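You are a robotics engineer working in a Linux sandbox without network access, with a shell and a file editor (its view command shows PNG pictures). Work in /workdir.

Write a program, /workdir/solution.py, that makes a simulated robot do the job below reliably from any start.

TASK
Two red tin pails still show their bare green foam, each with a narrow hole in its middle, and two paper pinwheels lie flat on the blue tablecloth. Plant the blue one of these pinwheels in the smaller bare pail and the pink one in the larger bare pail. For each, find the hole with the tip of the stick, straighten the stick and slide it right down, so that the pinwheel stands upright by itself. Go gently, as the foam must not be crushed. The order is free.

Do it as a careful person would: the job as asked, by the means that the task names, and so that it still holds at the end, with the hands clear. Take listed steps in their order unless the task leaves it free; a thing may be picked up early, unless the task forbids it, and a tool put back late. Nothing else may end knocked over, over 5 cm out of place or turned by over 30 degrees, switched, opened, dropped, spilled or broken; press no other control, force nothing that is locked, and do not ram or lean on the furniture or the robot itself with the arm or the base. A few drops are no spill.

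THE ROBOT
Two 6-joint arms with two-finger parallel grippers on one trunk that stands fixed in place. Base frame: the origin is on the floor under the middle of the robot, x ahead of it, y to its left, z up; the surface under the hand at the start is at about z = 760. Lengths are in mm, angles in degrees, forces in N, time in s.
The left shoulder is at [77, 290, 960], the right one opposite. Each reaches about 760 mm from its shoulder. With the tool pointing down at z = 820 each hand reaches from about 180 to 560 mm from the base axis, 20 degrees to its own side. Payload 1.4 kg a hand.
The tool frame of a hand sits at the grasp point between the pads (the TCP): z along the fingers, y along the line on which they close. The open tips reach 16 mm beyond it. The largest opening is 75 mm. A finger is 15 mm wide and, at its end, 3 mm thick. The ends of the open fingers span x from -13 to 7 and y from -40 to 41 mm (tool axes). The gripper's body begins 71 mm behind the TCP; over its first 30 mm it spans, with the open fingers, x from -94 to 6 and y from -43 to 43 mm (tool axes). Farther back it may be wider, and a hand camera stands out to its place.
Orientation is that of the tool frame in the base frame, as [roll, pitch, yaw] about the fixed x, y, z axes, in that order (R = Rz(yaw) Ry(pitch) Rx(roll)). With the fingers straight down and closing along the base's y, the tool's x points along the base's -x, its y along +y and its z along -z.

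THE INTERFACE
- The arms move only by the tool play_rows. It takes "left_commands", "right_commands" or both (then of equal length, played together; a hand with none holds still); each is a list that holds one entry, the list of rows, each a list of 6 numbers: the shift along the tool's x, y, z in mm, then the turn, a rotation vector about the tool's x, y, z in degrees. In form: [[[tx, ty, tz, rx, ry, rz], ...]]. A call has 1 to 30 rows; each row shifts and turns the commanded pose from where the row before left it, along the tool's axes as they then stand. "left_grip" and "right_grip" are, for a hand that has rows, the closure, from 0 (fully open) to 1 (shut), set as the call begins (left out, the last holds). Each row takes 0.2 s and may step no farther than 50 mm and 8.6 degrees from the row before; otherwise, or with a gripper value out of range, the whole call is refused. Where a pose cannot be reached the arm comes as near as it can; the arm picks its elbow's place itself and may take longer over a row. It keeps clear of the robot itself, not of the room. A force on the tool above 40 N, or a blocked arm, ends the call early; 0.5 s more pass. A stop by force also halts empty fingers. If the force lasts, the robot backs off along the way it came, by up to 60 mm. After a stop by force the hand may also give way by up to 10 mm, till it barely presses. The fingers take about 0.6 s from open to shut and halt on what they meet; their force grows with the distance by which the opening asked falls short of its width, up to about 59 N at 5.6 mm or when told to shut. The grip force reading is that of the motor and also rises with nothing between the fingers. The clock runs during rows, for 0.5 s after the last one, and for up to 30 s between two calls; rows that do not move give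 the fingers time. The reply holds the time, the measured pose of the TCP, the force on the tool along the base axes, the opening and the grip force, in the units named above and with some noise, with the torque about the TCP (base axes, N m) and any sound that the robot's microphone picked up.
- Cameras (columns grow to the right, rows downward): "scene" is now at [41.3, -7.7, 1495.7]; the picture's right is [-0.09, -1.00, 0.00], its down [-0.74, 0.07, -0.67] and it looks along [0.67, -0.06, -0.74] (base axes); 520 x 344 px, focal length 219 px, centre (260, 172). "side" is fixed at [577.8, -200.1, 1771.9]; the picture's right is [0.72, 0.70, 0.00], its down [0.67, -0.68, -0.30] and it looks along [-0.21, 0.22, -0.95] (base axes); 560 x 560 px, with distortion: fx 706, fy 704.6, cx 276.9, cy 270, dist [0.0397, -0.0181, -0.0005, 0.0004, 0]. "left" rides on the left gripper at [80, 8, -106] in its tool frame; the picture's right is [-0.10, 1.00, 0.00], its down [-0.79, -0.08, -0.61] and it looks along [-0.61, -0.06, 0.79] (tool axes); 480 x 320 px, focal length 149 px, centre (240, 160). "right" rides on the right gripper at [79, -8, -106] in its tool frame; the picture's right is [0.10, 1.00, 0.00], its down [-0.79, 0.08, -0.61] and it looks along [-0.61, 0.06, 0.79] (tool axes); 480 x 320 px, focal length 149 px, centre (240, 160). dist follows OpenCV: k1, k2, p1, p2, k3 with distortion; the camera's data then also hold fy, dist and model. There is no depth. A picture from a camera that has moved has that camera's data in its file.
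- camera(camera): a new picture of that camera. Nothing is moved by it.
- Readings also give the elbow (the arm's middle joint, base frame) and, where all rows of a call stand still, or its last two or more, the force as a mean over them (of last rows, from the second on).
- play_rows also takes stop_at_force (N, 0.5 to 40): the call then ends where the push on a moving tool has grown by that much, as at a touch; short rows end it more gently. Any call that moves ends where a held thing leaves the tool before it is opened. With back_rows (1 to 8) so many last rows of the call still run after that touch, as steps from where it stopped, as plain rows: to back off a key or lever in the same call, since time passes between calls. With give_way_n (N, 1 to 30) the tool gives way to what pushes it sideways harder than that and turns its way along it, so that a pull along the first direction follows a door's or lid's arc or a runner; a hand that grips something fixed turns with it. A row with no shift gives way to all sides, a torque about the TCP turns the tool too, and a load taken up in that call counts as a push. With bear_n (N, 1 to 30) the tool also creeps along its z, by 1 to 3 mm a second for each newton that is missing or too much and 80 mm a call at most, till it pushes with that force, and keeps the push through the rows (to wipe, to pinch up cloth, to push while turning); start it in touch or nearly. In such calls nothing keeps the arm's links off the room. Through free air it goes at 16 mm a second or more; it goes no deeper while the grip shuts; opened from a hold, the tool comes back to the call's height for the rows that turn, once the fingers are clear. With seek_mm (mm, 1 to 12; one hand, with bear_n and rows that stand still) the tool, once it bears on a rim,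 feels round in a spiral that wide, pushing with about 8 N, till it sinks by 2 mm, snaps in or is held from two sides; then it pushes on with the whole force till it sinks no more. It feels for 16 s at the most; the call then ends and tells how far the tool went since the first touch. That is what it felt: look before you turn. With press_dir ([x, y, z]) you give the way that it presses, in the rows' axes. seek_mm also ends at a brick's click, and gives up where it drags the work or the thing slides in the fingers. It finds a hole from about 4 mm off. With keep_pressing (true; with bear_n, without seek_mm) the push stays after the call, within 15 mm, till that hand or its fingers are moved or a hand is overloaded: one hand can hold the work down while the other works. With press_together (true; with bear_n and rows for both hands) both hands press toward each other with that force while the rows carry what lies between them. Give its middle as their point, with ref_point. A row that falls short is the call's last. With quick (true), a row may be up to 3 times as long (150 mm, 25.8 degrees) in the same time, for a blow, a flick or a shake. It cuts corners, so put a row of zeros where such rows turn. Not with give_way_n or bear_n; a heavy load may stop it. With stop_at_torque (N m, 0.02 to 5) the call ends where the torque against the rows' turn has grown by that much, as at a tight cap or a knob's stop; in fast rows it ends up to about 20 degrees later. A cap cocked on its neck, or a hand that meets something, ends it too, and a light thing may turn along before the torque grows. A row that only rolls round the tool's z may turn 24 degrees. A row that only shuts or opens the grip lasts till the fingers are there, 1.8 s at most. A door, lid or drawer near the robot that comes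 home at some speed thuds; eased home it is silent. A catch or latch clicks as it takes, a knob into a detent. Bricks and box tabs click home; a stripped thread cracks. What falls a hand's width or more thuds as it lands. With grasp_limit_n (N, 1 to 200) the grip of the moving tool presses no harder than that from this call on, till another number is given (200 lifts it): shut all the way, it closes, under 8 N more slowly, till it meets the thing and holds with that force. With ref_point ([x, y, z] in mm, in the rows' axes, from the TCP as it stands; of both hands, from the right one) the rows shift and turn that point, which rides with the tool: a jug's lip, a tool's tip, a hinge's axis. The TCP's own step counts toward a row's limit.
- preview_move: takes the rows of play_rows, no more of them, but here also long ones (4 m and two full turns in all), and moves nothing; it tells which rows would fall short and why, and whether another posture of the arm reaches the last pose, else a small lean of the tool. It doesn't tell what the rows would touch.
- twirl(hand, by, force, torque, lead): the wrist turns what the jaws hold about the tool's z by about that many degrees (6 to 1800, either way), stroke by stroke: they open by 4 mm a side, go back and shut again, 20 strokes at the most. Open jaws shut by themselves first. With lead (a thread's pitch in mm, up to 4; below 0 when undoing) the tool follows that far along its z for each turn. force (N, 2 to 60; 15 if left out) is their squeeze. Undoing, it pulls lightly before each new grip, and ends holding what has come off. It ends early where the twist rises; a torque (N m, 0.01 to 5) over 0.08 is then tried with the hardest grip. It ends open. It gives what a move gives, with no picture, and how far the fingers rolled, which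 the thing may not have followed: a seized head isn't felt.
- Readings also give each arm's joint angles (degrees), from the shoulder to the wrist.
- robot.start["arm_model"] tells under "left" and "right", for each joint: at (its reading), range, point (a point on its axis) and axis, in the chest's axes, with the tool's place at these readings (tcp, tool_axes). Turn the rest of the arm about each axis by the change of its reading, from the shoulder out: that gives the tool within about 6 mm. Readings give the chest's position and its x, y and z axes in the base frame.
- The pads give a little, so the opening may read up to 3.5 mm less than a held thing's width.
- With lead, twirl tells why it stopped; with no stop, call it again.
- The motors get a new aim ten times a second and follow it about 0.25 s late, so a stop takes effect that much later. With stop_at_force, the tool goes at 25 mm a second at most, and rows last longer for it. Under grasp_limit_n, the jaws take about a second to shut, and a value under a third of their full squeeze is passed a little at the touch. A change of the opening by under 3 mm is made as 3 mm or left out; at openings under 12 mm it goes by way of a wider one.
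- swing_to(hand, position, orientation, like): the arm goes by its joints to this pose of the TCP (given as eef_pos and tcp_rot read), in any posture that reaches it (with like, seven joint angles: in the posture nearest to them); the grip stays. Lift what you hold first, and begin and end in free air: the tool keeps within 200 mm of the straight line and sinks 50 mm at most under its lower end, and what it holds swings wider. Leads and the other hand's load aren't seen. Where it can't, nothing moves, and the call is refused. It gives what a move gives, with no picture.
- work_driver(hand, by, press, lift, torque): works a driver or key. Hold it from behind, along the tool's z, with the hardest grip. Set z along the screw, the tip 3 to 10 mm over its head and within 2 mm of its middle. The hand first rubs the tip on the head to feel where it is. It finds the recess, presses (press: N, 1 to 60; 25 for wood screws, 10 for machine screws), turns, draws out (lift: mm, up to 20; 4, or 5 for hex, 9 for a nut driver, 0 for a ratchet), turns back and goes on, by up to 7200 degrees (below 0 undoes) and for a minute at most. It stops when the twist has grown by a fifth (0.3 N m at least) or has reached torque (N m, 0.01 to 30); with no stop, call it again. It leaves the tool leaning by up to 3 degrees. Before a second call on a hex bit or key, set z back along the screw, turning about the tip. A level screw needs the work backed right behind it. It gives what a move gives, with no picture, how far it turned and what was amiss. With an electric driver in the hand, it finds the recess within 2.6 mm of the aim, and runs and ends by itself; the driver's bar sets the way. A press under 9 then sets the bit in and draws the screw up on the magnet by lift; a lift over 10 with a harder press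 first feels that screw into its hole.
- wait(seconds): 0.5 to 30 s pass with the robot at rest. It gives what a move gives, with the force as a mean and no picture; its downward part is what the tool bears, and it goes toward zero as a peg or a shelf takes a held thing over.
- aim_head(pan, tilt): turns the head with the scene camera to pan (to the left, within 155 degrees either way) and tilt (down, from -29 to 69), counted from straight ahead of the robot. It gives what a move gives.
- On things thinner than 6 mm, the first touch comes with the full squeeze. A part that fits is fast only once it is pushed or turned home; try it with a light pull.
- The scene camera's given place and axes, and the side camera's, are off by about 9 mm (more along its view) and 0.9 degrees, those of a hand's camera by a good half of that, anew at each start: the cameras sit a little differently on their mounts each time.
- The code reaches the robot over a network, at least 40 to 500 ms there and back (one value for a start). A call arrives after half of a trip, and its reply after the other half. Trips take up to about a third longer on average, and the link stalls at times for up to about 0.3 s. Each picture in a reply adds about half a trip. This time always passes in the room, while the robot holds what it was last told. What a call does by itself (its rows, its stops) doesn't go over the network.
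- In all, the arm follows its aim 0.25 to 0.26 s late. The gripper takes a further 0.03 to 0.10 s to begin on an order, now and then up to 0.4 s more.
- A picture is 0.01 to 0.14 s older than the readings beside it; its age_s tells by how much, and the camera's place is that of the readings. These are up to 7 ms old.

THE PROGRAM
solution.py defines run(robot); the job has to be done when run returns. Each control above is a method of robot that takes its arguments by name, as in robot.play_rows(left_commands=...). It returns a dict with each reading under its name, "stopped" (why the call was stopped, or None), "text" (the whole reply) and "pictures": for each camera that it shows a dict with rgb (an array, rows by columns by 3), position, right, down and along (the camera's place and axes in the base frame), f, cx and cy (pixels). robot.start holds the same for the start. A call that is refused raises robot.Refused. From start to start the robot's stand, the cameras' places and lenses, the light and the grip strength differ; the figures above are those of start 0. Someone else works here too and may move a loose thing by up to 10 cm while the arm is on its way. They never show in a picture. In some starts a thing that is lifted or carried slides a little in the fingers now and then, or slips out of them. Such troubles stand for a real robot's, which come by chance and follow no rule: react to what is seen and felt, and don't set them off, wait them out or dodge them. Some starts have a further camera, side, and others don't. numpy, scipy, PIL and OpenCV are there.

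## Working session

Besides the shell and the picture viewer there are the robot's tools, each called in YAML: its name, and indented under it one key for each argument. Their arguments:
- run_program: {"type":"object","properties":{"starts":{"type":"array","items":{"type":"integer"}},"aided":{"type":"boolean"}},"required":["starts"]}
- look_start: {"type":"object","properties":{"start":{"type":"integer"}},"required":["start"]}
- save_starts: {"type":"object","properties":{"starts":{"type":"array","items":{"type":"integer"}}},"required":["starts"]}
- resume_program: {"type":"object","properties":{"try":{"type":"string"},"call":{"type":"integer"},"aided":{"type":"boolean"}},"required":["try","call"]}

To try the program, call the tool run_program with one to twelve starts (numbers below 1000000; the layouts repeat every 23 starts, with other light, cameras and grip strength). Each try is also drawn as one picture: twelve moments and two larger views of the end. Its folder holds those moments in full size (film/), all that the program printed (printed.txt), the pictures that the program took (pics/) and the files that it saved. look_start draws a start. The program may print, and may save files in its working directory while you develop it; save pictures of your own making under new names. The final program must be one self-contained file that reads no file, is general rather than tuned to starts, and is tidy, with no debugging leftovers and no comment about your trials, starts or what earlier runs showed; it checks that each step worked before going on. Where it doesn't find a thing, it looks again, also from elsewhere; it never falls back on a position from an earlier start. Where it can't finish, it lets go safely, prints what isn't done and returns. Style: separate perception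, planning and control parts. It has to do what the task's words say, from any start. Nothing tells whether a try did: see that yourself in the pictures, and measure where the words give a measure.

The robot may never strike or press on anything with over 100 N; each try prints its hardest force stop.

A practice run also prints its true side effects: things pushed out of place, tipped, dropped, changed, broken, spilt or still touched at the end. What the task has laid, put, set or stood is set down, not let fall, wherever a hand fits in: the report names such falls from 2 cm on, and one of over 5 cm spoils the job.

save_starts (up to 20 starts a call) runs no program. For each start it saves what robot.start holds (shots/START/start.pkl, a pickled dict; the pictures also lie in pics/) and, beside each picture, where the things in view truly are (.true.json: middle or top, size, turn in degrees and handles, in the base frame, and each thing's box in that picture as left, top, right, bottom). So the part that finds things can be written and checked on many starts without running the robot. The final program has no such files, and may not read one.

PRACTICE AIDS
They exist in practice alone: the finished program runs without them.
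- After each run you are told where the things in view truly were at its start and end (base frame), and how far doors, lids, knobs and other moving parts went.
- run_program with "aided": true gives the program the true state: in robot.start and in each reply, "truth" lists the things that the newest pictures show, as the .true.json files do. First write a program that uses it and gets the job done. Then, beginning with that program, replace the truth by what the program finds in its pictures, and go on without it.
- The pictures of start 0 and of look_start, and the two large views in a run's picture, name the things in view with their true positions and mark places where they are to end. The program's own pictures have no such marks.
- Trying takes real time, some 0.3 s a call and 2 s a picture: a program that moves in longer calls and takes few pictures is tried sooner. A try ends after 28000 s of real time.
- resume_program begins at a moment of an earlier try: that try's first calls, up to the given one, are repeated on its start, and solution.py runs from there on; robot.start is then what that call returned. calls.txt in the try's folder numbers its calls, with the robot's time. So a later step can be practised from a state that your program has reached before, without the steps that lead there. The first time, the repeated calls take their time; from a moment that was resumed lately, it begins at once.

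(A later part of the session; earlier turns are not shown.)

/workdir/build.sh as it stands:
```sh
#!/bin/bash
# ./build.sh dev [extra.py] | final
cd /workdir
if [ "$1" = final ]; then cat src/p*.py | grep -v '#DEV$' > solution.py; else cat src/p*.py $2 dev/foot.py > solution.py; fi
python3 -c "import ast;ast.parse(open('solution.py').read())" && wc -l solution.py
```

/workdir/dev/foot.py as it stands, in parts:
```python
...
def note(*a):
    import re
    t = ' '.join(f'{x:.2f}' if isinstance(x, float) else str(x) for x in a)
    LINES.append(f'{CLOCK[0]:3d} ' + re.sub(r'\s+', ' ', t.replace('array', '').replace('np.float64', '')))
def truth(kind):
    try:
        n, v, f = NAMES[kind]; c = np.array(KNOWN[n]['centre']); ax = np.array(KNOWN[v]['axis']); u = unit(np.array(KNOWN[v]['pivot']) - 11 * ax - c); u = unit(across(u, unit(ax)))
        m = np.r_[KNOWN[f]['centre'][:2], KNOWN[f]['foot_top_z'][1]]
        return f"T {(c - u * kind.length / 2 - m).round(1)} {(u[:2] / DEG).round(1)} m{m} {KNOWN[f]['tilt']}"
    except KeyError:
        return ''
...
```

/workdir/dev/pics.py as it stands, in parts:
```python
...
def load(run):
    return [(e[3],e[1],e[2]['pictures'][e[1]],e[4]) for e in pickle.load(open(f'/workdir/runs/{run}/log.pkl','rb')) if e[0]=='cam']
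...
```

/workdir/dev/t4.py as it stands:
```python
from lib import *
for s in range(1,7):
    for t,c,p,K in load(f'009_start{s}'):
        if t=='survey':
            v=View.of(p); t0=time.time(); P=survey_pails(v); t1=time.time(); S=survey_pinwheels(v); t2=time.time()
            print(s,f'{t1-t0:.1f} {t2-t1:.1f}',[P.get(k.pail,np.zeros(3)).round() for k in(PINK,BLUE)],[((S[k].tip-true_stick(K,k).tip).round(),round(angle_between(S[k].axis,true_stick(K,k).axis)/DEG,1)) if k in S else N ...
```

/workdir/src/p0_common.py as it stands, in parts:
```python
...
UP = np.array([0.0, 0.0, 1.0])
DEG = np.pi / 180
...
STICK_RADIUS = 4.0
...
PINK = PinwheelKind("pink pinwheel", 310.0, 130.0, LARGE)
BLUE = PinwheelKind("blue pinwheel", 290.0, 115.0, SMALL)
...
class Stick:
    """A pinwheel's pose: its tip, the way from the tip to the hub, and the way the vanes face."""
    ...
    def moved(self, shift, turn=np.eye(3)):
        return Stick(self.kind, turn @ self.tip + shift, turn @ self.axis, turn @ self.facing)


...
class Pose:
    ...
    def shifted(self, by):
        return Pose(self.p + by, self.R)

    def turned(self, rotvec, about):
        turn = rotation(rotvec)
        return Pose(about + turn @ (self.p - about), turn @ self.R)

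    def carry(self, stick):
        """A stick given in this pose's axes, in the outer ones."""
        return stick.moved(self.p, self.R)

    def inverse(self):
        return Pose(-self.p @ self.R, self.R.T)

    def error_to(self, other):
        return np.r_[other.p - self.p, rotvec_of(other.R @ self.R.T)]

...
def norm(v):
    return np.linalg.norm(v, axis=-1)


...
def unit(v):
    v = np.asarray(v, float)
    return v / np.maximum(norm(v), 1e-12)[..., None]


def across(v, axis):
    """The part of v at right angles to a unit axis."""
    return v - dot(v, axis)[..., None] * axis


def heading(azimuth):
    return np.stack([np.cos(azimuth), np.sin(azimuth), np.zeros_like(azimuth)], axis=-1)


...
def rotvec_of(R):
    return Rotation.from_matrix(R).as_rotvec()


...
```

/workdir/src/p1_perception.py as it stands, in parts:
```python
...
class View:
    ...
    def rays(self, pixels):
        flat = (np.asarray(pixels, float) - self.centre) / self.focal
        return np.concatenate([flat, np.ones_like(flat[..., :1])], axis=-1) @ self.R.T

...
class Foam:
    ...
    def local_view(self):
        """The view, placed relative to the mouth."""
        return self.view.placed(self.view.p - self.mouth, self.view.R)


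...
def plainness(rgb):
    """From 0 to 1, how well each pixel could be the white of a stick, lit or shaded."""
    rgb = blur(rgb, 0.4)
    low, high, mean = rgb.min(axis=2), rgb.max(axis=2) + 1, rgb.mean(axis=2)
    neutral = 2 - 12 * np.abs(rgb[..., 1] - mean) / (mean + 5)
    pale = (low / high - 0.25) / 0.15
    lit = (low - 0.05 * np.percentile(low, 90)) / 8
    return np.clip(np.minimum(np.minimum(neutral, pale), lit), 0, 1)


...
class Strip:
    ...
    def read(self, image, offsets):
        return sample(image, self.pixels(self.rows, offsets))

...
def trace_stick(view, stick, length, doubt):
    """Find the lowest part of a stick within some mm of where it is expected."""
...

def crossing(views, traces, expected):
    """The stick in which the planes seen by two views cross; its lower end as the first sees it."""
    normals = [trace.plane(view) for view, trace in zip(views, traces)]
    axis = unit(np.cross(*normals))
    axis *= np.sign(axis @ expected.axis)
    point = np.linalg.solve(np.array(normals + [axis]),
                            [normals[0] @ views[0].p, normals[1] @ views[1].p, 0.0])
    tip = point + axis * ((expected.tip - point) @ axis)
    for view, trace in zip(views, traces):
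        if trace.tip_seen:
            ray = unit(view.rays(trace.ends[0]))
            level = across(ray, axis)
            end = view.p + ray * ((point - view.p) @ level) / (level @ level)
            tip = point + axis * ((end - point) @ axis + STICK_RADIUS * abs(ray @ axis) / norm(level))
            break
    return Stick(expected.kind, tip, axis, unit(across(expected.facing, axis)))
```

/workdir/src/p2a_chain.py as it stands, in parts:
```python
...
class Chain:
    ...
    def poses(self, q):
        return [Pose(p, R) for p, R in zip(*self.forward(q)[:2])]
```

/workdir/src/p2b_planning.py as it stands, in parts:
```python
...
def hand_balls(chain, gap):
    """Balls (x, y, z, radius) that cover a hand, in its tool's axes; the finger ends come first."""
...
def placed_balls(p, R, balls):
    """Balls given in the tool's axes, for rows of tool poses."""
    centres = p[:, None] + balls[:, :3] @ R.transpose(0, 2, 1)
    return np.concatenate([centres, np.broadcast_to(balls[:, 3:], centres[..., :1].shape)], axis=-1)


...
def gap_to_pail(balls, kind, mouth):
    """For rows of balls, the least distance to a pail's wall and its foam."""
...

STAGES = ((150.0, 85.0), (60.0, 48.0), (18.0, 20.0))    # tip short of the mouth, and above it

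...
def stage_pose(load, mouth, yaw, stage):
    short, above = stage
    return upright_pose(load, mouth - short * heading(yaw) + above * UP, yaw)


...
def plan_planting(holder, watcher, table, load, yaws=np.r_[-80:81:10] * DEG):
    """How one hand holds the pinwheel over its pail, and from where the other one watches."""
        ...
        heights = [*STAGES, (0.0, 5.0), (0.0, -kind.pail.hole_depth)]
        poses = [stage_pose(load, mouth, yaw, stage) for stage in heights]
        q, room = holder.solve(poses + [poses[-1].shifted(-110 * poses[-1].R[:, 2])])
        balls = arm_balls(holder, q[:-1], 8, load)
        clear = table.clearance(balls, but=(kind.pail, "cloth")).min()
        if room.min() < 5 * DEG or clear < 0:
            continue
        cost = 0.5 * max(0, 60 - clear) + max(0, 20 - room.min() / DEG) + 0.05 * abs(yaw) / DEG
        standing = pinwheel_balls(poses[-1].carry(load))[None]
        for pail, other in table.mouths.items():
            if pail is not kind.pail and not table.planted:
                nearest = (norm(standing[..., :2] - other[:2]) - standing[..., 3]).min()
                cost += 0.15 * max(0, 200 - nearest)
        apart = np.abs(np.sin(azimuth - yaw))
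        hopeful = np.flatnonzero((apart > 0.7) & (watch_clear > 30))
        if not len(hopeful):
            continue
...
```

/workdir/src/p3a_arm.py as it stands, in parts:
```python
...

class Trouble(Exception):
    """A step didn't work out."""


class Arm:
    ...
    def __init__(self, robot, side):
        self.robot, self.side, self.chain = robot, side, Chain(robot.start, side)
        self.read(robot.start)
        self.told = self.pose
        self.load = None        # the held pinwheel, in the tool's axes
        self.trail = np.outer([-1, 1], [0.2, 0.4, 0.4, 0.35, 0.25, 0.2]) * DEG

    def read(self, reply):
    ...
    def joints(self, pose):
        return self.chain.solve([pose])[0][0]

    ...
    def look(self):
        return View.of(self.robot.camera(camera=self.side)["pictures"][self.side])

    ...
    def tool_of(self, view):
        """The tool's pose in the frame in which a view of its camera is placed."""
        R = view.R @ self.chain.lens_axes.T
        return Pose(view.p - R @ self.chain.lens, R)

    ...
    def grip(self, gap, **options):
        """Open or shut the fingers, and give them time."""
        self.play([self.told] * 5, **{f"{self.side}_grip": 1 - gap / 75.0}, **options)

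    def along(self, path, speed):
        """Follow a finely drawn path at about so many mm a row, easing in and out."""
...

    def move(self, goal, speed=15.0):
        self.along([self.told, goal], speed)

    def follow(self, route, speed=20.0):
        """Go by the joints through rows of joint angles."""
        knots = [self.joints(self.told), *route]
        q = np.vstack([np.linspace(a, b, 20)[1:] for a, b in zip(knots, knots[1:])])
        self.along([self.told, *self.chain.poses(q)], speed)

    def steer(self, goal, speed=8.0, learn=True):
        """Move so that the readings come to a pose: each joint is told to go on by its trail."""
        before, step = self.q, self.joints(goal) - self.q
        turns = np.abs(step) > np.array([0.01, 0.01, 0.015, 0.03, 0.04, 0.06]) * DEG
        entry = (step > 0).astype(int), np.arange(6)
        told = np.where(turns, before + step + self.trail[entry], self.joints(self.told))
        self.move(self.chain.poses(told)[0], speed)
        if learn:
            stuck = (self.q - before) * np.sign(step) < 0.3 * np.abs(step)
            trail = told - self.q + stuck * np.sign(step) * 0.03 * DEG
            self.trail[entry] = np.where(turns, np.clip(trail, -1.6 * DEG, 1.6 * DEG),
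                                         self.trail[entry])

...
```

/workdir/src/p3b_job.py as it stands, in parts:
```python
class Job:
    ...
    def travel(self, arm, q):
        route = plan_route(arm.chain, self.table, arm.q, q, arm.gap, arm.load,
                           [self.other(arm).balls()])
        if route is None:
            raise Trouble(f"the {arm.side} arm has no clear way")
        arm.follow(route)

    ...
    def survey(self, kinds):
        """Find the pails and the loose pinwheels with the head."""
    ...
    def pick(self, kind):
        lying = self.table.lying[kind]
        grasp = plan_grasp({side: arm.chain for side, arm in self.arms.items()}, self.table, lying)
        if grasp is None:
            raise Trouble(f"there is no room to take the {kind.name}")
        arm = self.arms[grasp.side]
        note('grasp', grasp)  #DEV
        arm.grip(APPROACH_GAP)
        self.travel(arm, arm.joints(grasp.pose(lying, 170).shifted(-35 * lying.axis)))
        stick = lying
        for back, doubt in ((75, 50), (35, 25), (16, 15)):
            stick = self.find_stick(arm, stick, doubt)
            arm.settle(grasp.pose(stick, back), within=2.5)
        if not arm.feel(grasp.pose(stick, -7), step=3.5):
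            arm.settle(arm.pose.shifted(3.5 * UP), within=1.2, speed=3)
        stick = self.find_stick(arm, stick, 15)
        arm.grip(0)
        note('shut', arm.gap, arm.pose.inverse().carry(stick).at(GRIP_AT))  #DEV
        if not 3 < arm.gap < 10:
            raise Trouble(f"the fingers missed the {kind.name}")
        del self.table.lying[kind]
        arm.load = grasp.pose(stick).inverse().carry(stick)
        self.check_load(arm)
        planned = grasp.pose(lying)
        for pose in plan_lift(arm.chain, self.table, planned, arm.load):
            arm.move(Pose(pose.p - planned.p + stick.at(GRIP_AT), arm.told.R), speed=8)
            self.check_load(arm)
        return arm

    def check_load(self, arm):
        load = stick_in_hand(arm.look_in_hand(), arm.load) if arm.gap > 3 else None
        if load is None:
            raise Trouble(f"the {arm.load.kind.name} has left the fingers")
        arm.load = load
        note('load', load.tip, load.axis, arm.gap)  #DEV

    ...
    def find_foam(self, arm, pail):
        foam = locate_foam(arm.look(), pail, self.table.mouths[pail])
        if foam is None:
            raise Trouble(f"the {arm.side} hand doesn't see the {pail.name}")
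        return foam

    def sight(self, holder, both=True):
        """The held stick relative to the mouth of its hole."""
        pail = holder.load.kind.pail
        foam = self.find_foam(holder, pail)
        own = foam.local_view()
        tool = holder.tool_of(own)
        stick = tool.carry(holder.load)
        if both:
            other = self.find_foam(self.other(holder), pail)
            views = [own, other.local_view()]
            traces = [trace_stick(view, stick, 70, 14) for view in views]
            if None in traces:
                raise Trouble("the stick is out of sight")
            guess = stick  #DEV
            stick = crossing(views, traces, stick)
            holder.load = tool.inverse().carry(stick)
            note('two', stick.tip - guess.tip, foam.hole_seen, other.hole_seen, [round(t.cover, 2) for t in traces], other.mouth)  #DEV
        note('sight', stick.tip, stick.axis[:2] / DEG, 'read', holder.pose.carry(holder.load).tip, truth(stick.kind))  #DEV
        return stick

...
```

View /workdir/dev/m.png

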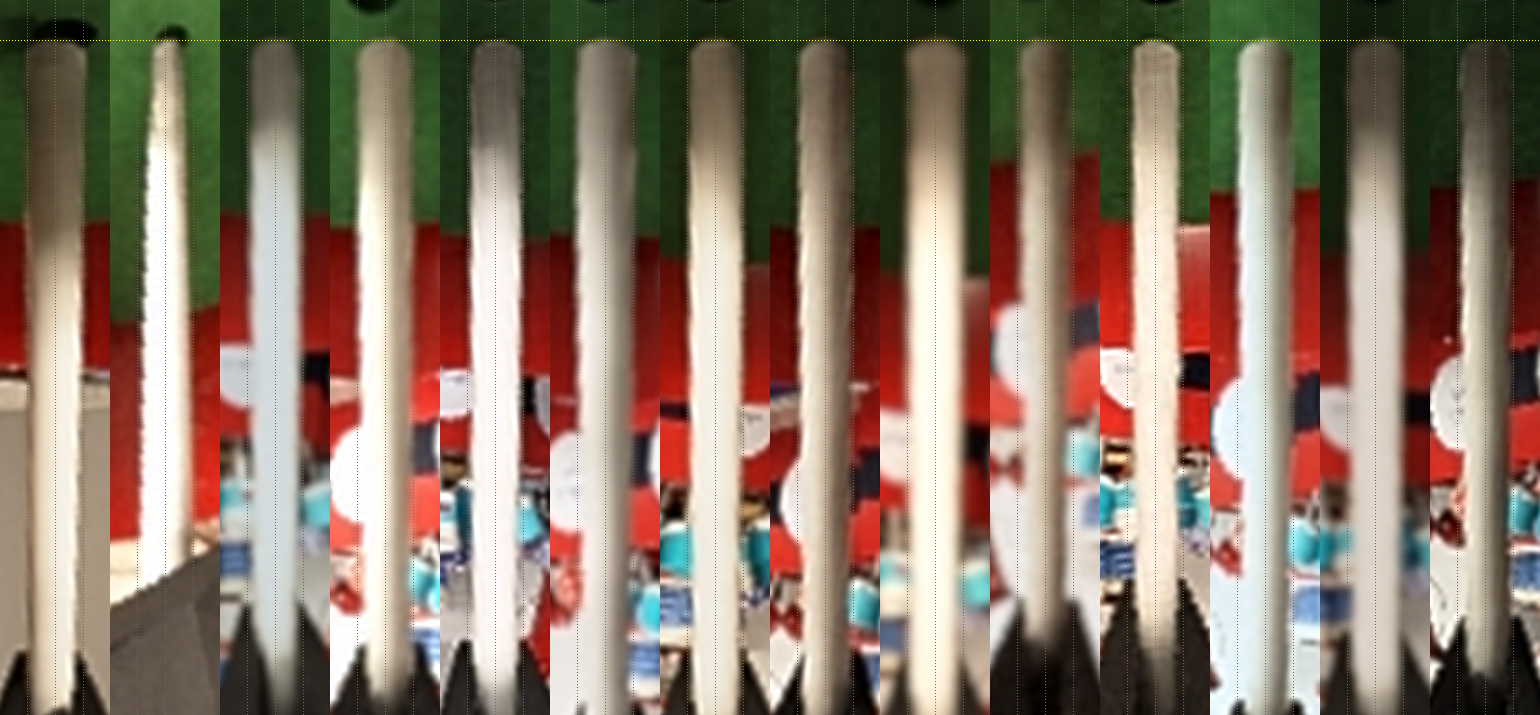

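```bash
cd /workdir; python3 - <<'E'
s=open('src/p1_perception.py').read()
s=s.replace('''    lit = (low - 0.05 * np.percentile(low, 90)) / 8
    return np.clip(np.minimum(np.minimum(neutral, pale), lit), 0, 1)''','''    light = np.percentile(low, 90)
    lit = (low - 0.05 * light) / 8
    thin = 6 * cv2.morphologyEx(low, cv2.MORPH_TOPHAT, np.ones((5, 5))) / light - 0.5
    return np.clip(np.maximum(np.minimum(np.minimum(neutral, pale), lit), thin), 0, 1)''')
s=s.replace('''def crossing(views, traces, expected):
    """The stick in which the planes seen by two views cross; its lower end as the first sees it."""''','''def crossing(views, traces, expected, tip_free):
    """The stick in which the planes seen by two views cross, with its tip if that is free."""''')
s=s.replace("        if trace.tip_seen:\n            ray = unit(view.rays(trace.ends[0]))\n            level","        if tip_free and trace.tip_seen:\n            ray = unit(view.rays(trace.ends[0]))\n            level")
open('src/p1_perception.py','w').write(s)

s=open('src/p3a_arm.py').read()
s=s.replace('''        self.trail = np.outer([-1, 1], [0.2, 0.4, 0.4, 0.35, 0.25, 0.2]) * DEG
''','''        self.lead = np.zeros(6)  # by how much the arm must be told to go beyond its aim
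''')
s=s.replace('''    def move(self, goal, speed=15.0):
        self.along([self.told, goal], speed)
''','''    def move(self, goal, speed=15.0):
        self.along([self.told, goal], speed)
        self.lead = self.error(self.told)
''')
s=s.replace('''        self.along([self.told, *self.chain.poses(q)], speed)
''','''        self.along([self.told, *self.chain.poses(q)], speed)
        self.lead = self.error(self.told)
''')
a=s.index('    def steer(')
s=s[:a]+'''    def point(self, pose):
        """What is steered: the tip of the held stick, or else the grasp point."""
        return pose.carry(self.load).tip if self.load else pose.p

    def error(self, goal):
        return np.r_[self.point(goal) - self.point(self.pose), self.pose.error_to(goal)[3:]]

    def steer(self, goal, speed, gain):
        """Go toward a pose, and take a share of what is still missing into the lead."""
        told = goal.turned(self.lead[3:], self.point(goal)).shifted(self.lead[:3])
        self.along([self.told, told], speed)
        error = self.error(goal)
        self.lead = np.clip(self.lead + gain * error, -LEAD_LIMIT, LEAD_LIMIT)
        note('steer', self.side, self.point(self.pose), error[:3], error[3:] / DEG, self.lead[:3], self.force)  #DEV
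        return error

    def settle(self, goal, within, speed=8.0):
        """Steer until the steered point is within some mm of its place."""
        for _ in range(8):
            if norm(self.steer(goal, speed, gain=0.7)[:3]) < within:
                break

    def steps_to(self, goal, step):
        start, way = self.pose, self.error(goal)
        count = int(np.ceil(max(norm(way[:3]), 150 * norm(way[3:])) / step))
        return [start.turned(way[3:] * k / count, self.point(start)).shifted(way[:3] * k / count)
                for k in range(1, count + 1)]

    def glide(self, goal, within):
        """Creep to a pose, then hold on till the steered point is within some mm of it sideways."""
        gain = np.array([0.5, 0.5, 0.3, 0.2, 0.2, 0.2])
        for pose in self.steps_to(goal, 2.0):
            self.steer(pose, 2.0, gain)
        for _ in range(10):
            error = self.error(goal)
            if norm(error[:2]) < within and abs(error[2]) < 2:
                break
            self.steer(goal, 2.0, gain * [1.4, 1.4, abs(error[2]) > 1.5, 0, 0, 0])

    def feel(self, goal, step, give):
        """Go down to a pose in short steps; False if the hand is held up by more than give."""
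        for pose in self.steps_to(goal, step):
            height = self.point(self.pose)[2]
            error = self.steer(pose, step / 1.5, np.array([0.4, 0.4, 0, 0.1, 0.1, 0.1]))
            if height - self.point(self.pose)[2] > 0.6 * step:
                self.lead[2] += 0.25 * error[2]
            elif -error[2] > give:
                return False
        return True


'''
s=s.replace('''class Trouble(''','''LEAD_LIMIT = np.array([10, 10, 25, 3 * DEG, 3 * DEG, 3 * DEG])


class Trouble(''')
open('src/p3a_arm.py','w').write(s)

s=open('src/p2b_planning.py').read()
s=s.replace("STAGES = ((150.0, 85.0), (60.0, 48.0), (18.0, 20.0))","STAGES = ((150.0, 85.0), (55.0, 52.0), (8.0, 26.0))")
s=s.replace('''        standing = pinwheel_balls''','''        cost += 0.3 * max(0, abs(q[-2, 4] / DEG - 90) - 35)
        standing = pinwheel_balls''')
s=s.rstrip('\n')+'''


def room_below(chain, tool, pail):
    """How far a hand, placed relative to a mouth, can go down before it nears rim or foam."""
    drops = np.arange(0.0, 160.0)
    balls = placed_balls(tool.p - np.outer(drops, UP), np.tile(tool.R, (len(drops), 1, 1)),
                         hand_balls(chain, 2 * STICK_RADIUS))
    return drops[np.argmax(gap_to_pail(balls, pail, np.zeros(3)) < 3)]


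'''
open('src/p2b_planning.py','w').write(s)

s=open('src/p3b_job.py').read()
s=s.replace("step=3.5):","step=3.5, give=3):")
a=s.index('    def sight(')
s=s[:a]+'''    def sight(self, holder, watched=True, tip_free=True):
        """The held stick relative to the mouth of its hole."""
        pail = holder.load.kind.pail
        foam = self.find_foam(holder, pail)
        own = foam.local_view()
        tool = holder.tool_of(own)
        stick = tool.carry(holder.load)
        if watched:
            other = self.find_foam(self.other(holder), pail)
            views = [own, other.local_view()]
            shown = stick if tip_free else stick.moved(-stick.tip[2] * stick.axis)
            length = min(80, (tool.p - shown.tip) @ stick.axis - 15)
            traces = [trace_stick(view, shown, length, 20) for view in views]
            if None in traces:
                raise Trouble("the stick is out of sight")
            guess = stick  #DEV
            stick = crossing(views, traces, stick, tip_free)
            holder.load = tool.inverse().carry(stick)
            note('two', stick.tip - guess.tip, foam.hole_seen, other.hole_seen, [round(t.cover, 2) for t in traces], other.mouth, 'load', holder.load.tip, holder.load.axis, rotvec_of(tool.R @ holder.pose.R.T) / DEG)  #DEV
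        note('sight', stick.tip, stick.axis[:2] / DEG, 'read', holder.pose.carry(holder.load).tip, truth(stick.kind))  #DEV
        return stick

    def aim(self, holder, stick, tip):
        """The pose that stands the stick upright with its tip at a place relative to the mouth."""
        pivot = holder.point(holder.pose)
        return holder.pose.turned(np.cross(stick.axis, UP), pivot).shifted(tip - stick.tip)

    def bring(self, holder):
        kind, watcher, table = holder.load.kind, self.other(holder), self.table
        plan = plan_planting(holder.chain, watcher.chain, table, holder.load)
        self.travel(holder, holder.joints(stage_pose(holder.load, table.mouths[kind.pail], plan.yaw, STAGES[0])))
        self.check_load(holder)
        foam = self.find_foam(holder, kind.pail)
        note('foam', foam.mouth - table.mouths[kind.pail], plan.yaw / DEG, plan.watch / DEG, holder.q / DEG)  #DEV
        table.mouths[kind.pail][:2] = foam.mouth[:2]
        plan = plan_planting(holder.chain, watcher.chain, table, holder.load, [plan.yaw])
        watcher.grip(0)
        self.travel(watcher, plan.watch)
        for short, above in STAGES[1:]:
            stick = self.sight(holder, watched=False)
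            holder.settle(self.aim(holder, stick, above * UP - short * heading(plan.yaw)), 4)

    def find_hole(self, holder):
        stick = self.sight(holder)
        for attempt in range(8):
            for above in (14, 7, 4, 4, 4)[min(attempt, 1):]:
                holder.glide(self.aim(holder, stick, above * UP), within=0.4 + 0.05 * above)
                stick = self.sight(holder)
                if above == 4 and norm(stick.tip[:2]) < 1.0 and stick.axis[2] > np.cos(1.5 * DEG):
                    break
            mouth = self.aim(holder, stick, np.zeros(3))
            holder.feel(mouth.shifted(-9 * UP), step=1.5, give=5)
            note('ENTER', attempt, holder.error(mouth)[:3], truth(stick.kind))  #DEV
            if holder.error(mouth)[2] > 4:
                return
            holder.settle(mouth.shifted(12 * UP), within=3, speed=4)
            stick = self.sight(holder)
        raise Trouble("the tip doesn't find the hole")

    def slide_down(self, holder):
        pail = holder.load.kind.pail
        for depth in (30, 55, pail.hole_depth + 10):
            stick = self.sight(holder, tip_free=False)
            tool = Pose(holder.pose.p - holder.point(holder.pose) + stick.tip, holder.pose.R)
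            drop = min(depth + stick.tip[2], room_below(holder.chain, tool, pail))
            mouth = holder.point(holder.pose) - stick.tip[2] * UP
            goal = holder.pose.turned(np.cross(stick.axis, UP), mouth).shifted(-drop * UP)
            free = holder.feel(goal, step=4, give=8)
            note('SLIDE', depth, drop, free, truth(stick.kind))  #DEV
        holder.grip(30)
        note('open', truth(stick.kind))  #DEV
        holder.load = None
        holder.move(holder.told.shifted(-110 * holder.told.R[:, 2]), speed=8)
        self.table.planted[stick.kind] = Stick(stick.kind, self.table.mouths[pail] - pail.hole_depth * UP, UP, unit(across(stick.facing, UP)))
        holder.look()
        note('away', truth(stick.kind))  #DEV


def run(robot):
    job = Job(robot)
    for kinds in ([PINK, BLUE], [BLUE]):
        job.survey(kinds)
        holder = job.pick(kinds[0])
        job.bring(holder)
        job.find_hole(holder)
        job.slide_down(holder)
    job.survey([])
'''
open('src/p3b_job.py','w').write(s)
E
./build.sh dev; cd dev; python3 t4.py | sed 's/array//g; s/np.float64//g' | cut -d']' -f4- | paste - - - 
```

```text
1302 solution.py
 [(([ 4., -3., -6.]), (0.4)), (([ 4., -7., -3.]), (0.8))]	 [(([ 5., -4., -5.]), (0.5)), (([ 4., -7., -3.]), (0.9))]	 [(([ 6., 42., -5.]), (1.3)), (([ 3., -6., -4.]), (1.4))]
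 [(([ -0., -11.,  -6.]), (0.8)), (([-1., -8., -3.]), (0.6))]	 [(([ -2., -12.,  -6.]), (0.5)), (([-1., -8., -3.]), (0.7))]	 [(([-2., 24., -6.]), (0.6)), (([ -1., -10.,  -3.]), (0.7))]
 [(([-19.,  -1.,  -6.]), (0.7)), (([-21.,  -3.,  -3.]), (0.6))]	 [(([-20.,  -1.,  -6.]), (1.0)), (([-21.,  -3.,  -3.]), (0.6))]	 [(([-20.,  49.,  -6.]), (0.4)), (([-22.,  -4.,  -3.]), (0.5))]
 [(([-14.,   3.,  -6.]), (1.3)), (([-10.,  11.,  -3.]), (0.8))]	 [(([-12.,   1.,  -5.]), (0.2)), (([-10.,  11.,  -3.]), (0.7))]	 [(([-12.,   1.,  -5.]), (0.2)), (([-11.,  11.,  -3.]), (0.8))]
 [(([-8., -1., -6.]), (0.0)), (([-11.,  -3.,  -3.]), (0.4))]	 [(([-9., -1., -6.]), (0.3)), (([-11.,  -3.,  -3.]), (0.4))]	 [(([-9., -1., -6.]), (0.4)), (([-10.,  -4.,  -3.]), (0.4))]
 [(([-2., -2., -6.]), (1.2)), (([-5., -2., -3.]), (0.3))]	 [(([-2., -0., -5.]), (0.5)), (([-5., -1., -3.]), (0.3))]	 [(([-2., 14., -5.]), (0.5)), (([-4., -3., -3.]), (0.3))]
```

run_program:
  starts: [3]
  aided: true

```text
start 3: the program ran to its end; ended at 164 s after 132 calls; force stops 0; side effects: pinwheel c is still touched; picture: runs/014_start3/film.png
truly, at the start (base frame, mm): small blue pinwheel middle [382.0, -240.0, 793.0], turned 5.0 degrees; medium pink pinwheel middle [435.0, 251.0, 797.0], turned -172.0 degrees; floral foam block middle [530.0, 90.0, 818.0], turned -88.0 degrees; medium tin pail middle [530.0, 90.0, 831.0], turned -90.0 degrees; floral foam block middle [550.0, -175.0, 810.0], turned -90.0 degrees; small tin pail middle [550.0, -175.0, 823.0], turned -90.0 degrees; right small pinwheel vanes middle [393.0, -372.0, 790.0], turned to 7.3 degrees (shut 0.0, open 360.0); left medium pail handle middle [578.0, 90.0, 828.0], turned to -0.0 degrees (shut 0.0, open 276.0);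 right small pail handle middle [591.0, -175.0, 827.0], turned to -0.0 degrees (shut 0.0, open 266.0); left medium pinwheel vanes middle [415.0, 392.0, 793.0], turned to 9.2 degrees (shut 0.0, open 360.0)
truly, at the end (base frame, mm): small blue pinwheel middle [382.0, -240.0, 793.0], turned 5.0 degrees; medium pink pinwheel middle [531.0, 90.0, 997.0], turned 48.0 degrees; floral foam block middle [530.0, 90.0, 818.0], turned -88.0 degrees; medium tin pail middle [530.0, 90.0, 831.0], turned -90.0 degrees; left medium pail handle middle [578.0, 90.0, 828.0], turned to -0.0 degrees (shut 0.0, open 276.0); left medium pinwheel vanes middle [553.0, 71.0, 1137.0], turned to -4.7 degrees (shut 0.0, open 360.0); floral foam block middle [550.0, -175.0, 810.0], turned -90.0 degrees; small tin pail middle [550.0, -175.0, 823.0], turned -90.0 degrees; right small pail handle middle [591.0, -175.0, 827.0], turned to -0.0 degrees (shut 0.0, open 266.0); striped menu card middle [694.0, 356.0, 802.0], turned -55.0 degrees; wrapped lifebuoy biscuit middle [853.0, 256.0, 831.0], turned -54.0 degrees; wrapped sailboat biscuit middle [786.0, 353.0, 831.0], turned -54.0 degrees; right small pinwheel vanes middle [393.0, -372.0, 790.0], turned to 7.3 degrees (shut 0.0, open 360.0); wrapped whale biscuit middle [855.0, 257.0, 813.0], turned -56.0 degrees; wrapped lifebuoy biscuit middle [787.0, 353.0, 813.0], turned -53.0 degrees; wrapped sailboat biscuit middle [785.0, 353.0, 795.0], turned -56.0 degrees
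truly, parts that move: right small pinwheel vanes turns from 0 (shut) to 360 (open) degrees: 7.3 at the start, 7.3 to 7.3 on the way, 7.3 at the end; left medium pail handle turns from 0 (shut) to 276 (open) degrees: -0 at the start, -0 to -0 on the way, -0 at the end; right small pail handle turns from 0 (shut) to 266 (open) degrees: -0 at the start, -0 to -0 on the way, -0 at the end; left medium pinwheel vanes turns from 0 (shut) to 360 (open) degrees: 9.2 at the start, -4.7 to 9.2 on the way, -4.7 at the end
132 CRASH Traceback (most recent call last): File "solution.py", line 1296, in run try: main(Recorder(robot)) ~~~~^^^^^^^^^^^^^^^^^ File "solution.py", line 1244, in run job.slide_down(holder) ~~~~~~~
```

```bash
cd /workdir; cut -c1-220 $(ls -d runs/* | tail -1)/notes.txt | grep -v ' steer ' | tail -n +3
```

```text
  7 stick [ 21.41 -14.05 0. ] 1.08
 10 stick [-0.27 4.49 0. ] 0.93
 12 stick [-0.05 1.36 0. ] 0.95
 23 stick [-0.07 1.92 0. ] 0.95
 24 shut 6.70 [-3.16 0.83 7.7 ]
 25 load [84.34 3.84 57.23] [-0.83 -0.04 -0.56] 6.70
 27 load [88.59 2.65 50.49] [-0.87 -0.03 -0.49] 6.70
 29 load [88.58 2.76 50.49] [-0.87 -0.03 -0.5 ] 6.70
 32 load [88.52 2.2 50.63] [-0.87 -0.02 -0.5 ] 6.70
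 33 foam [28.71 3.78 -0.4 ] -60.00 [ 64.09 32.08 89.67 60.85 131.81 -85.32] [ -4.36 -1.27 101.48 42.95 38.85 -43.96]
 37 sight [-102.72 128.18 85.5 ] [ 0.02 -2.75] read [427.7 217.4 956.91] T [-110.6 141.5 93.8] [ 6.9 -10.5] m[530. 90. 872.] 0
 39 sight [-26.27 50.23 51.03] [-0.92 0.75] read [502.06 138.65 925.84] T [-35. 64.6 61.3] [ 6.3 -7.6] m[530. 90. 872.] 0
 42 two [-8.09 15.64 11.18] True True [(0.98), (0.87)] [521.79 75.89 865.9 ] load [87.58 2.85 29.81] [-0.95 0.01 -0.31] [ 2.07 -1.31 0.02]
 42 sight [-14.2 22.6 36.38] [ 7.58 -9.09] read [514.64 112.18 910.4 ] T [-14.4 22.9 36.2] [ 7.5 -8.8] m[530. 90. 872.] 0
 67 two [ 0.37 -0.55 -0.15] False True [(0.95), (1.0)] [522.27 75.54 866.79] load [87.52 2.89 30.49] [-0.95 0.01 -0.31] [ 1.54 -1.16 0.08]
 67 sight [ 1.15 -3.58 15.97] [-0.62 0.78] read [529.6 88.89 889.79] T [ 0.6 -4.8 15. ] [-0.6 1.1] m[530. 90. 872.] 0
 75 two [-0.1 0.52 0.21] True False [(0.96), (0.99)] [521.94 75.36 866.25] load [87.48 3.06 29.95] [-0.95 0.01 -0.31] [ 1.66 -1.29 0.05]
 75 sight [-0.92 -0.71 5.95] [-0.46 0.32] read [527.8 92.61 880.14] T [-2. -2.3 5. ] [-0. 0.8] m[530. 90. 872.] 0
 79 two [ 0.11 -0.14 -0.26] True False [(0.96), (0.99)] [522.07 75.31 866.2 ] load [87.67 3.08 30.2 ] [-0.95 0. -0.31] [ 1.59 -1.36 0.03]
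 79 sight [ 0.18 -0.45 3.42] [-0.31 0.26] read [529.03 93. 877.57] T [ 0.6 -0.7 3. ] [-0.2 0.6] m[530. 90. 872.] 0
 86 ENTER 0 [-2.33 0.8 0.57] T [ 3.1 -0.1 -1. ] [-0.4 0.4] m[530. 90. 872.] 0
 91 two [-0.24 0.2 0.32] True True [(0.95), (1.0)] [522.35 75.73 866.76] load [87.46 2.97 29.82] [-0.95 0.01 -0.31] [ 1.74 -1.2 0.01]
 91 sight [ 0.11 1.21 10.59] [ 0.3 -0.25] read [528.67 94.06 885.47] T [ 1.5 0.4 10. ] [0.2 0.2] m[530. 90. 872.] 0
 98 two [0.01 0.06 0.02] True True [(0.96), (0.99)] [522.68 75.86 867.07] load [87.45 3.01 29.77] [-0.95 0.01 -0.31] [ 1.76 -1.24 -0. ]
 98 sight [-0.16 1.21 7.97] [-0.32 -0.02] read [527.92 92.88 882.61] T [1.6 1.5 7. ] [-0.6 0.2] m[530. 90. 872.] 0
112 two [ 0.04 -0.07 -0.04] True False [(0.96), (0.99)] [522.32 75.16 866.34] load [87.46 3.01 29.86] [-0.95 0.01 -0.32] [ 1.65 -1.33 -0.05]
112 sight [ 0.25 -0.02 6.18] [-0.95 0.25] read [527.89 91.11 880.29] T [1.1 1.1 6. ] [-0.8 -0. ] m[530. 90. 872.] 0
123 ENTER 1 [ 0.37 -0.45 8.35] T [-0.4 -1.7 -9. ] [-0.2 0.6] m[530. 90. 872.] 0
125 two [0.12 0. 0. ] True False [(0.91), (0.95)] [522.12 74.98 866.45] load [87.45 3.11 29.91] [-0.95 0.01 -0.31] [ 1.77 -2.03 0.09]
125 sight [-2.5 -1.37 -8.54] [-1.05 -0.07] read [527.4 91.58 865.77] T [-0.4 -1.7 -9. ] [-0.2 0.6] m[530. 90. 872.] 0
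131 SLIDE 30 21.46 True T [ 0.5 -0.6 -30. ] [0.2 0.2] m[530. 90. 872.] 0
132 CRASH Traceback (most recent call last): File "solution.py", line 1296, in run try: main(Recorder(robot)) ~~~~^^^^^^^^^^^^^^^^^ File "solution.py", line 1244, in run job.slide_down(holder) ~~~~~~~~~~~~~~^^^^^^^^ File
```

```bash
cd /workdir && ls && wc -l src/*.py && cat build.sh && cat src/p0_common.py
```

```text
build.sh
dev
pics
runs
shots
solution.py
src
start0
  148 src/p0_common.py
  439 src/p1_perception.py
   73 src/p2a_chain.py
  262 src/p2b_planning.py
  138 src/p3a_arm.py
  185 src/p3b_job.py
 1245 total
#!/bin/bash
# ./build.sh dev [extra.py] | final
cd /workdir
if [ "$1" = final ]; then cat src/p*.py | grep -v '#DEV$' > solution.py; else cat src/p*.py $2 dev/foot.py > solution.py; fi
python3 -c "import ast;ast.parse(open('solution.py').read())" && wc -l solution.py
"""Plant two paper pinwheels in the foam of two tin pails.

For each pinwheel: find it with the head camera, pick it up by the stick, carry it upright to its
pail, steer the tip into the hole while the cameras of both hands watch, slide it down and let go.
The arms' readings are only roughly true, so all fine work is measured against the foam itself.

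Parts: shared geometry, perception, planning, control.  Lengths are in mm, angles in radians.
"""
from dataclasses import dataclass
from itertools import product

import cv2
import numpy as np
from scipy import ndimage
from scipy.optimize import least_squares
from scipy.spatial.distance import cdist
from scipy.spatial.transform import Rotation

# ======================================================================================
# Shared geometry and the sizes of the things
# ======================================================================================

UP = np.array([0.0, 0.0, 1.0])
DEG = np.pi / 180
TABLE = 760.0           # height of the tablecloth
WORK_RADIUS = 950.0     # about the base, beyond which nothing is looked for
STICK_RADIUS = 4.0
HOLE_RADIUS = 4.5
HUB_INSET = 15.0        # from the stick's top end to the hub
VANE_OFFSET = 26.0      # from the stick's axis to the middle of the vanes
LYING_SLOPE = 10.2 * DEG  # of the stick of a pinwheel that lies on its vanes


@dataclass(frozen=True)
class PailKind:
    name: str
    foam_radius: float
    foam_height: float
    rim_radius: float
    rim_height: float
    foot_radius: float
    hole_depth: float


@dataclass(frozen=True)
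class PinwheelKind:
    name: str
    length: float
    vane_radius: float
    pail: PailKind


SMALL = PailKind("smaller pail", 66.0, 95.0, 81.0, 126.0, 58.0, 70.0)
LARGE = PailKind("larger pail", 89.5, 112.0, 107.0, 143.0, 76.0, 87.0)
PINK = PinwheelKind("pink pinwheel", 310.0, 130.0, LARGE)
BLUE = PinwheelKind("blue pinwheel", 290.0, 115.0, SMALL)


@dataclass
class Stick:
    """A pinwheel's pose: its tip, the way from the tip to the hub, and the way the vanes face."""
    kind: PinwheelKind
    tip: np.ndarray
    axis: np.ndarray
    facing: np.ndarray

    def at(self, along):
        return self.tip + np.multiply.outer(along, self.axis)

    def moved(self, shift, turn=np.eye(3)):
        return Stick(self.kind, turn @ self.tip + shift, turn @ self.axis, turn @ self.facing)


@dataclass
class Pose:
    p: np.ndarray
    R: np.ndarray

    def shifted(self, by):
        return Pose(self.p + by, self.R)

    def turned(self, rotvec, about):
        turn = rotation(rotvec)
        return Pose(about + turn @ (self.p - about), turn @ self.R)

    def carry(self, stick):
        """A stick given in this pose's axes, in the outer ones."""
        return stick.moved(self.p, self.R)

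    def inverse(self):
        return Pose(-self.p @ self.R, self.R.T)

    def error_to(self, other):
        return np.r_[other.p - self.p, rotvec_of(other.R @ self.R.T)]

    def plus(self, twist):
        return Pose(self.p + twist[:3], rotation(twist[3:]) @ self.R)


def norm(v):
    return np.linalg.norm(v, axis=-1)


def dot(a, b):
    return np.sum(a * b, axis=-1)


def unit(v):
    v = np.asarray(v, float)
    return v / np.maximum(norm(v), 1e-12)[..., None]


def across(v, axis):
    """The part of v at right angles to a unit axis."""
    return v - dot(v, axis)[..., None] * axis


def heading(azimuth):
    return np.stack([np.cos(azimuth), np.sin(azimuth), np.zeros_like(azimuth)], axis=-1)


def rotation(rotvec):
    return Rotation.from_rotvec(rotvec).as_matrix()


def rotvec_of(R):
    return Rotation.from_matrix(R).as_rotvec()


def apply(R, v):
    return np.einsum("...ij,...j->...i", R, v)


def frame(z, x):
    """Axes with the given z, and x as near to the given one as can be."""
    z = unit(z)
    x = unit(across(np.asarray(x, float), z))
    return np.stack([x, np.cross(z, x), z], axis=-1)


def angle_about(axis, a, b):
    return np.arctan2(dot(axis, np.cross(a, b)), dot(a, b) - dot(a, axis) * dot(b, axis))


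def angle_between(a, b):
    return np.arccos(np.clip(dot(unit(a), unit(b)), -1, 1))
```

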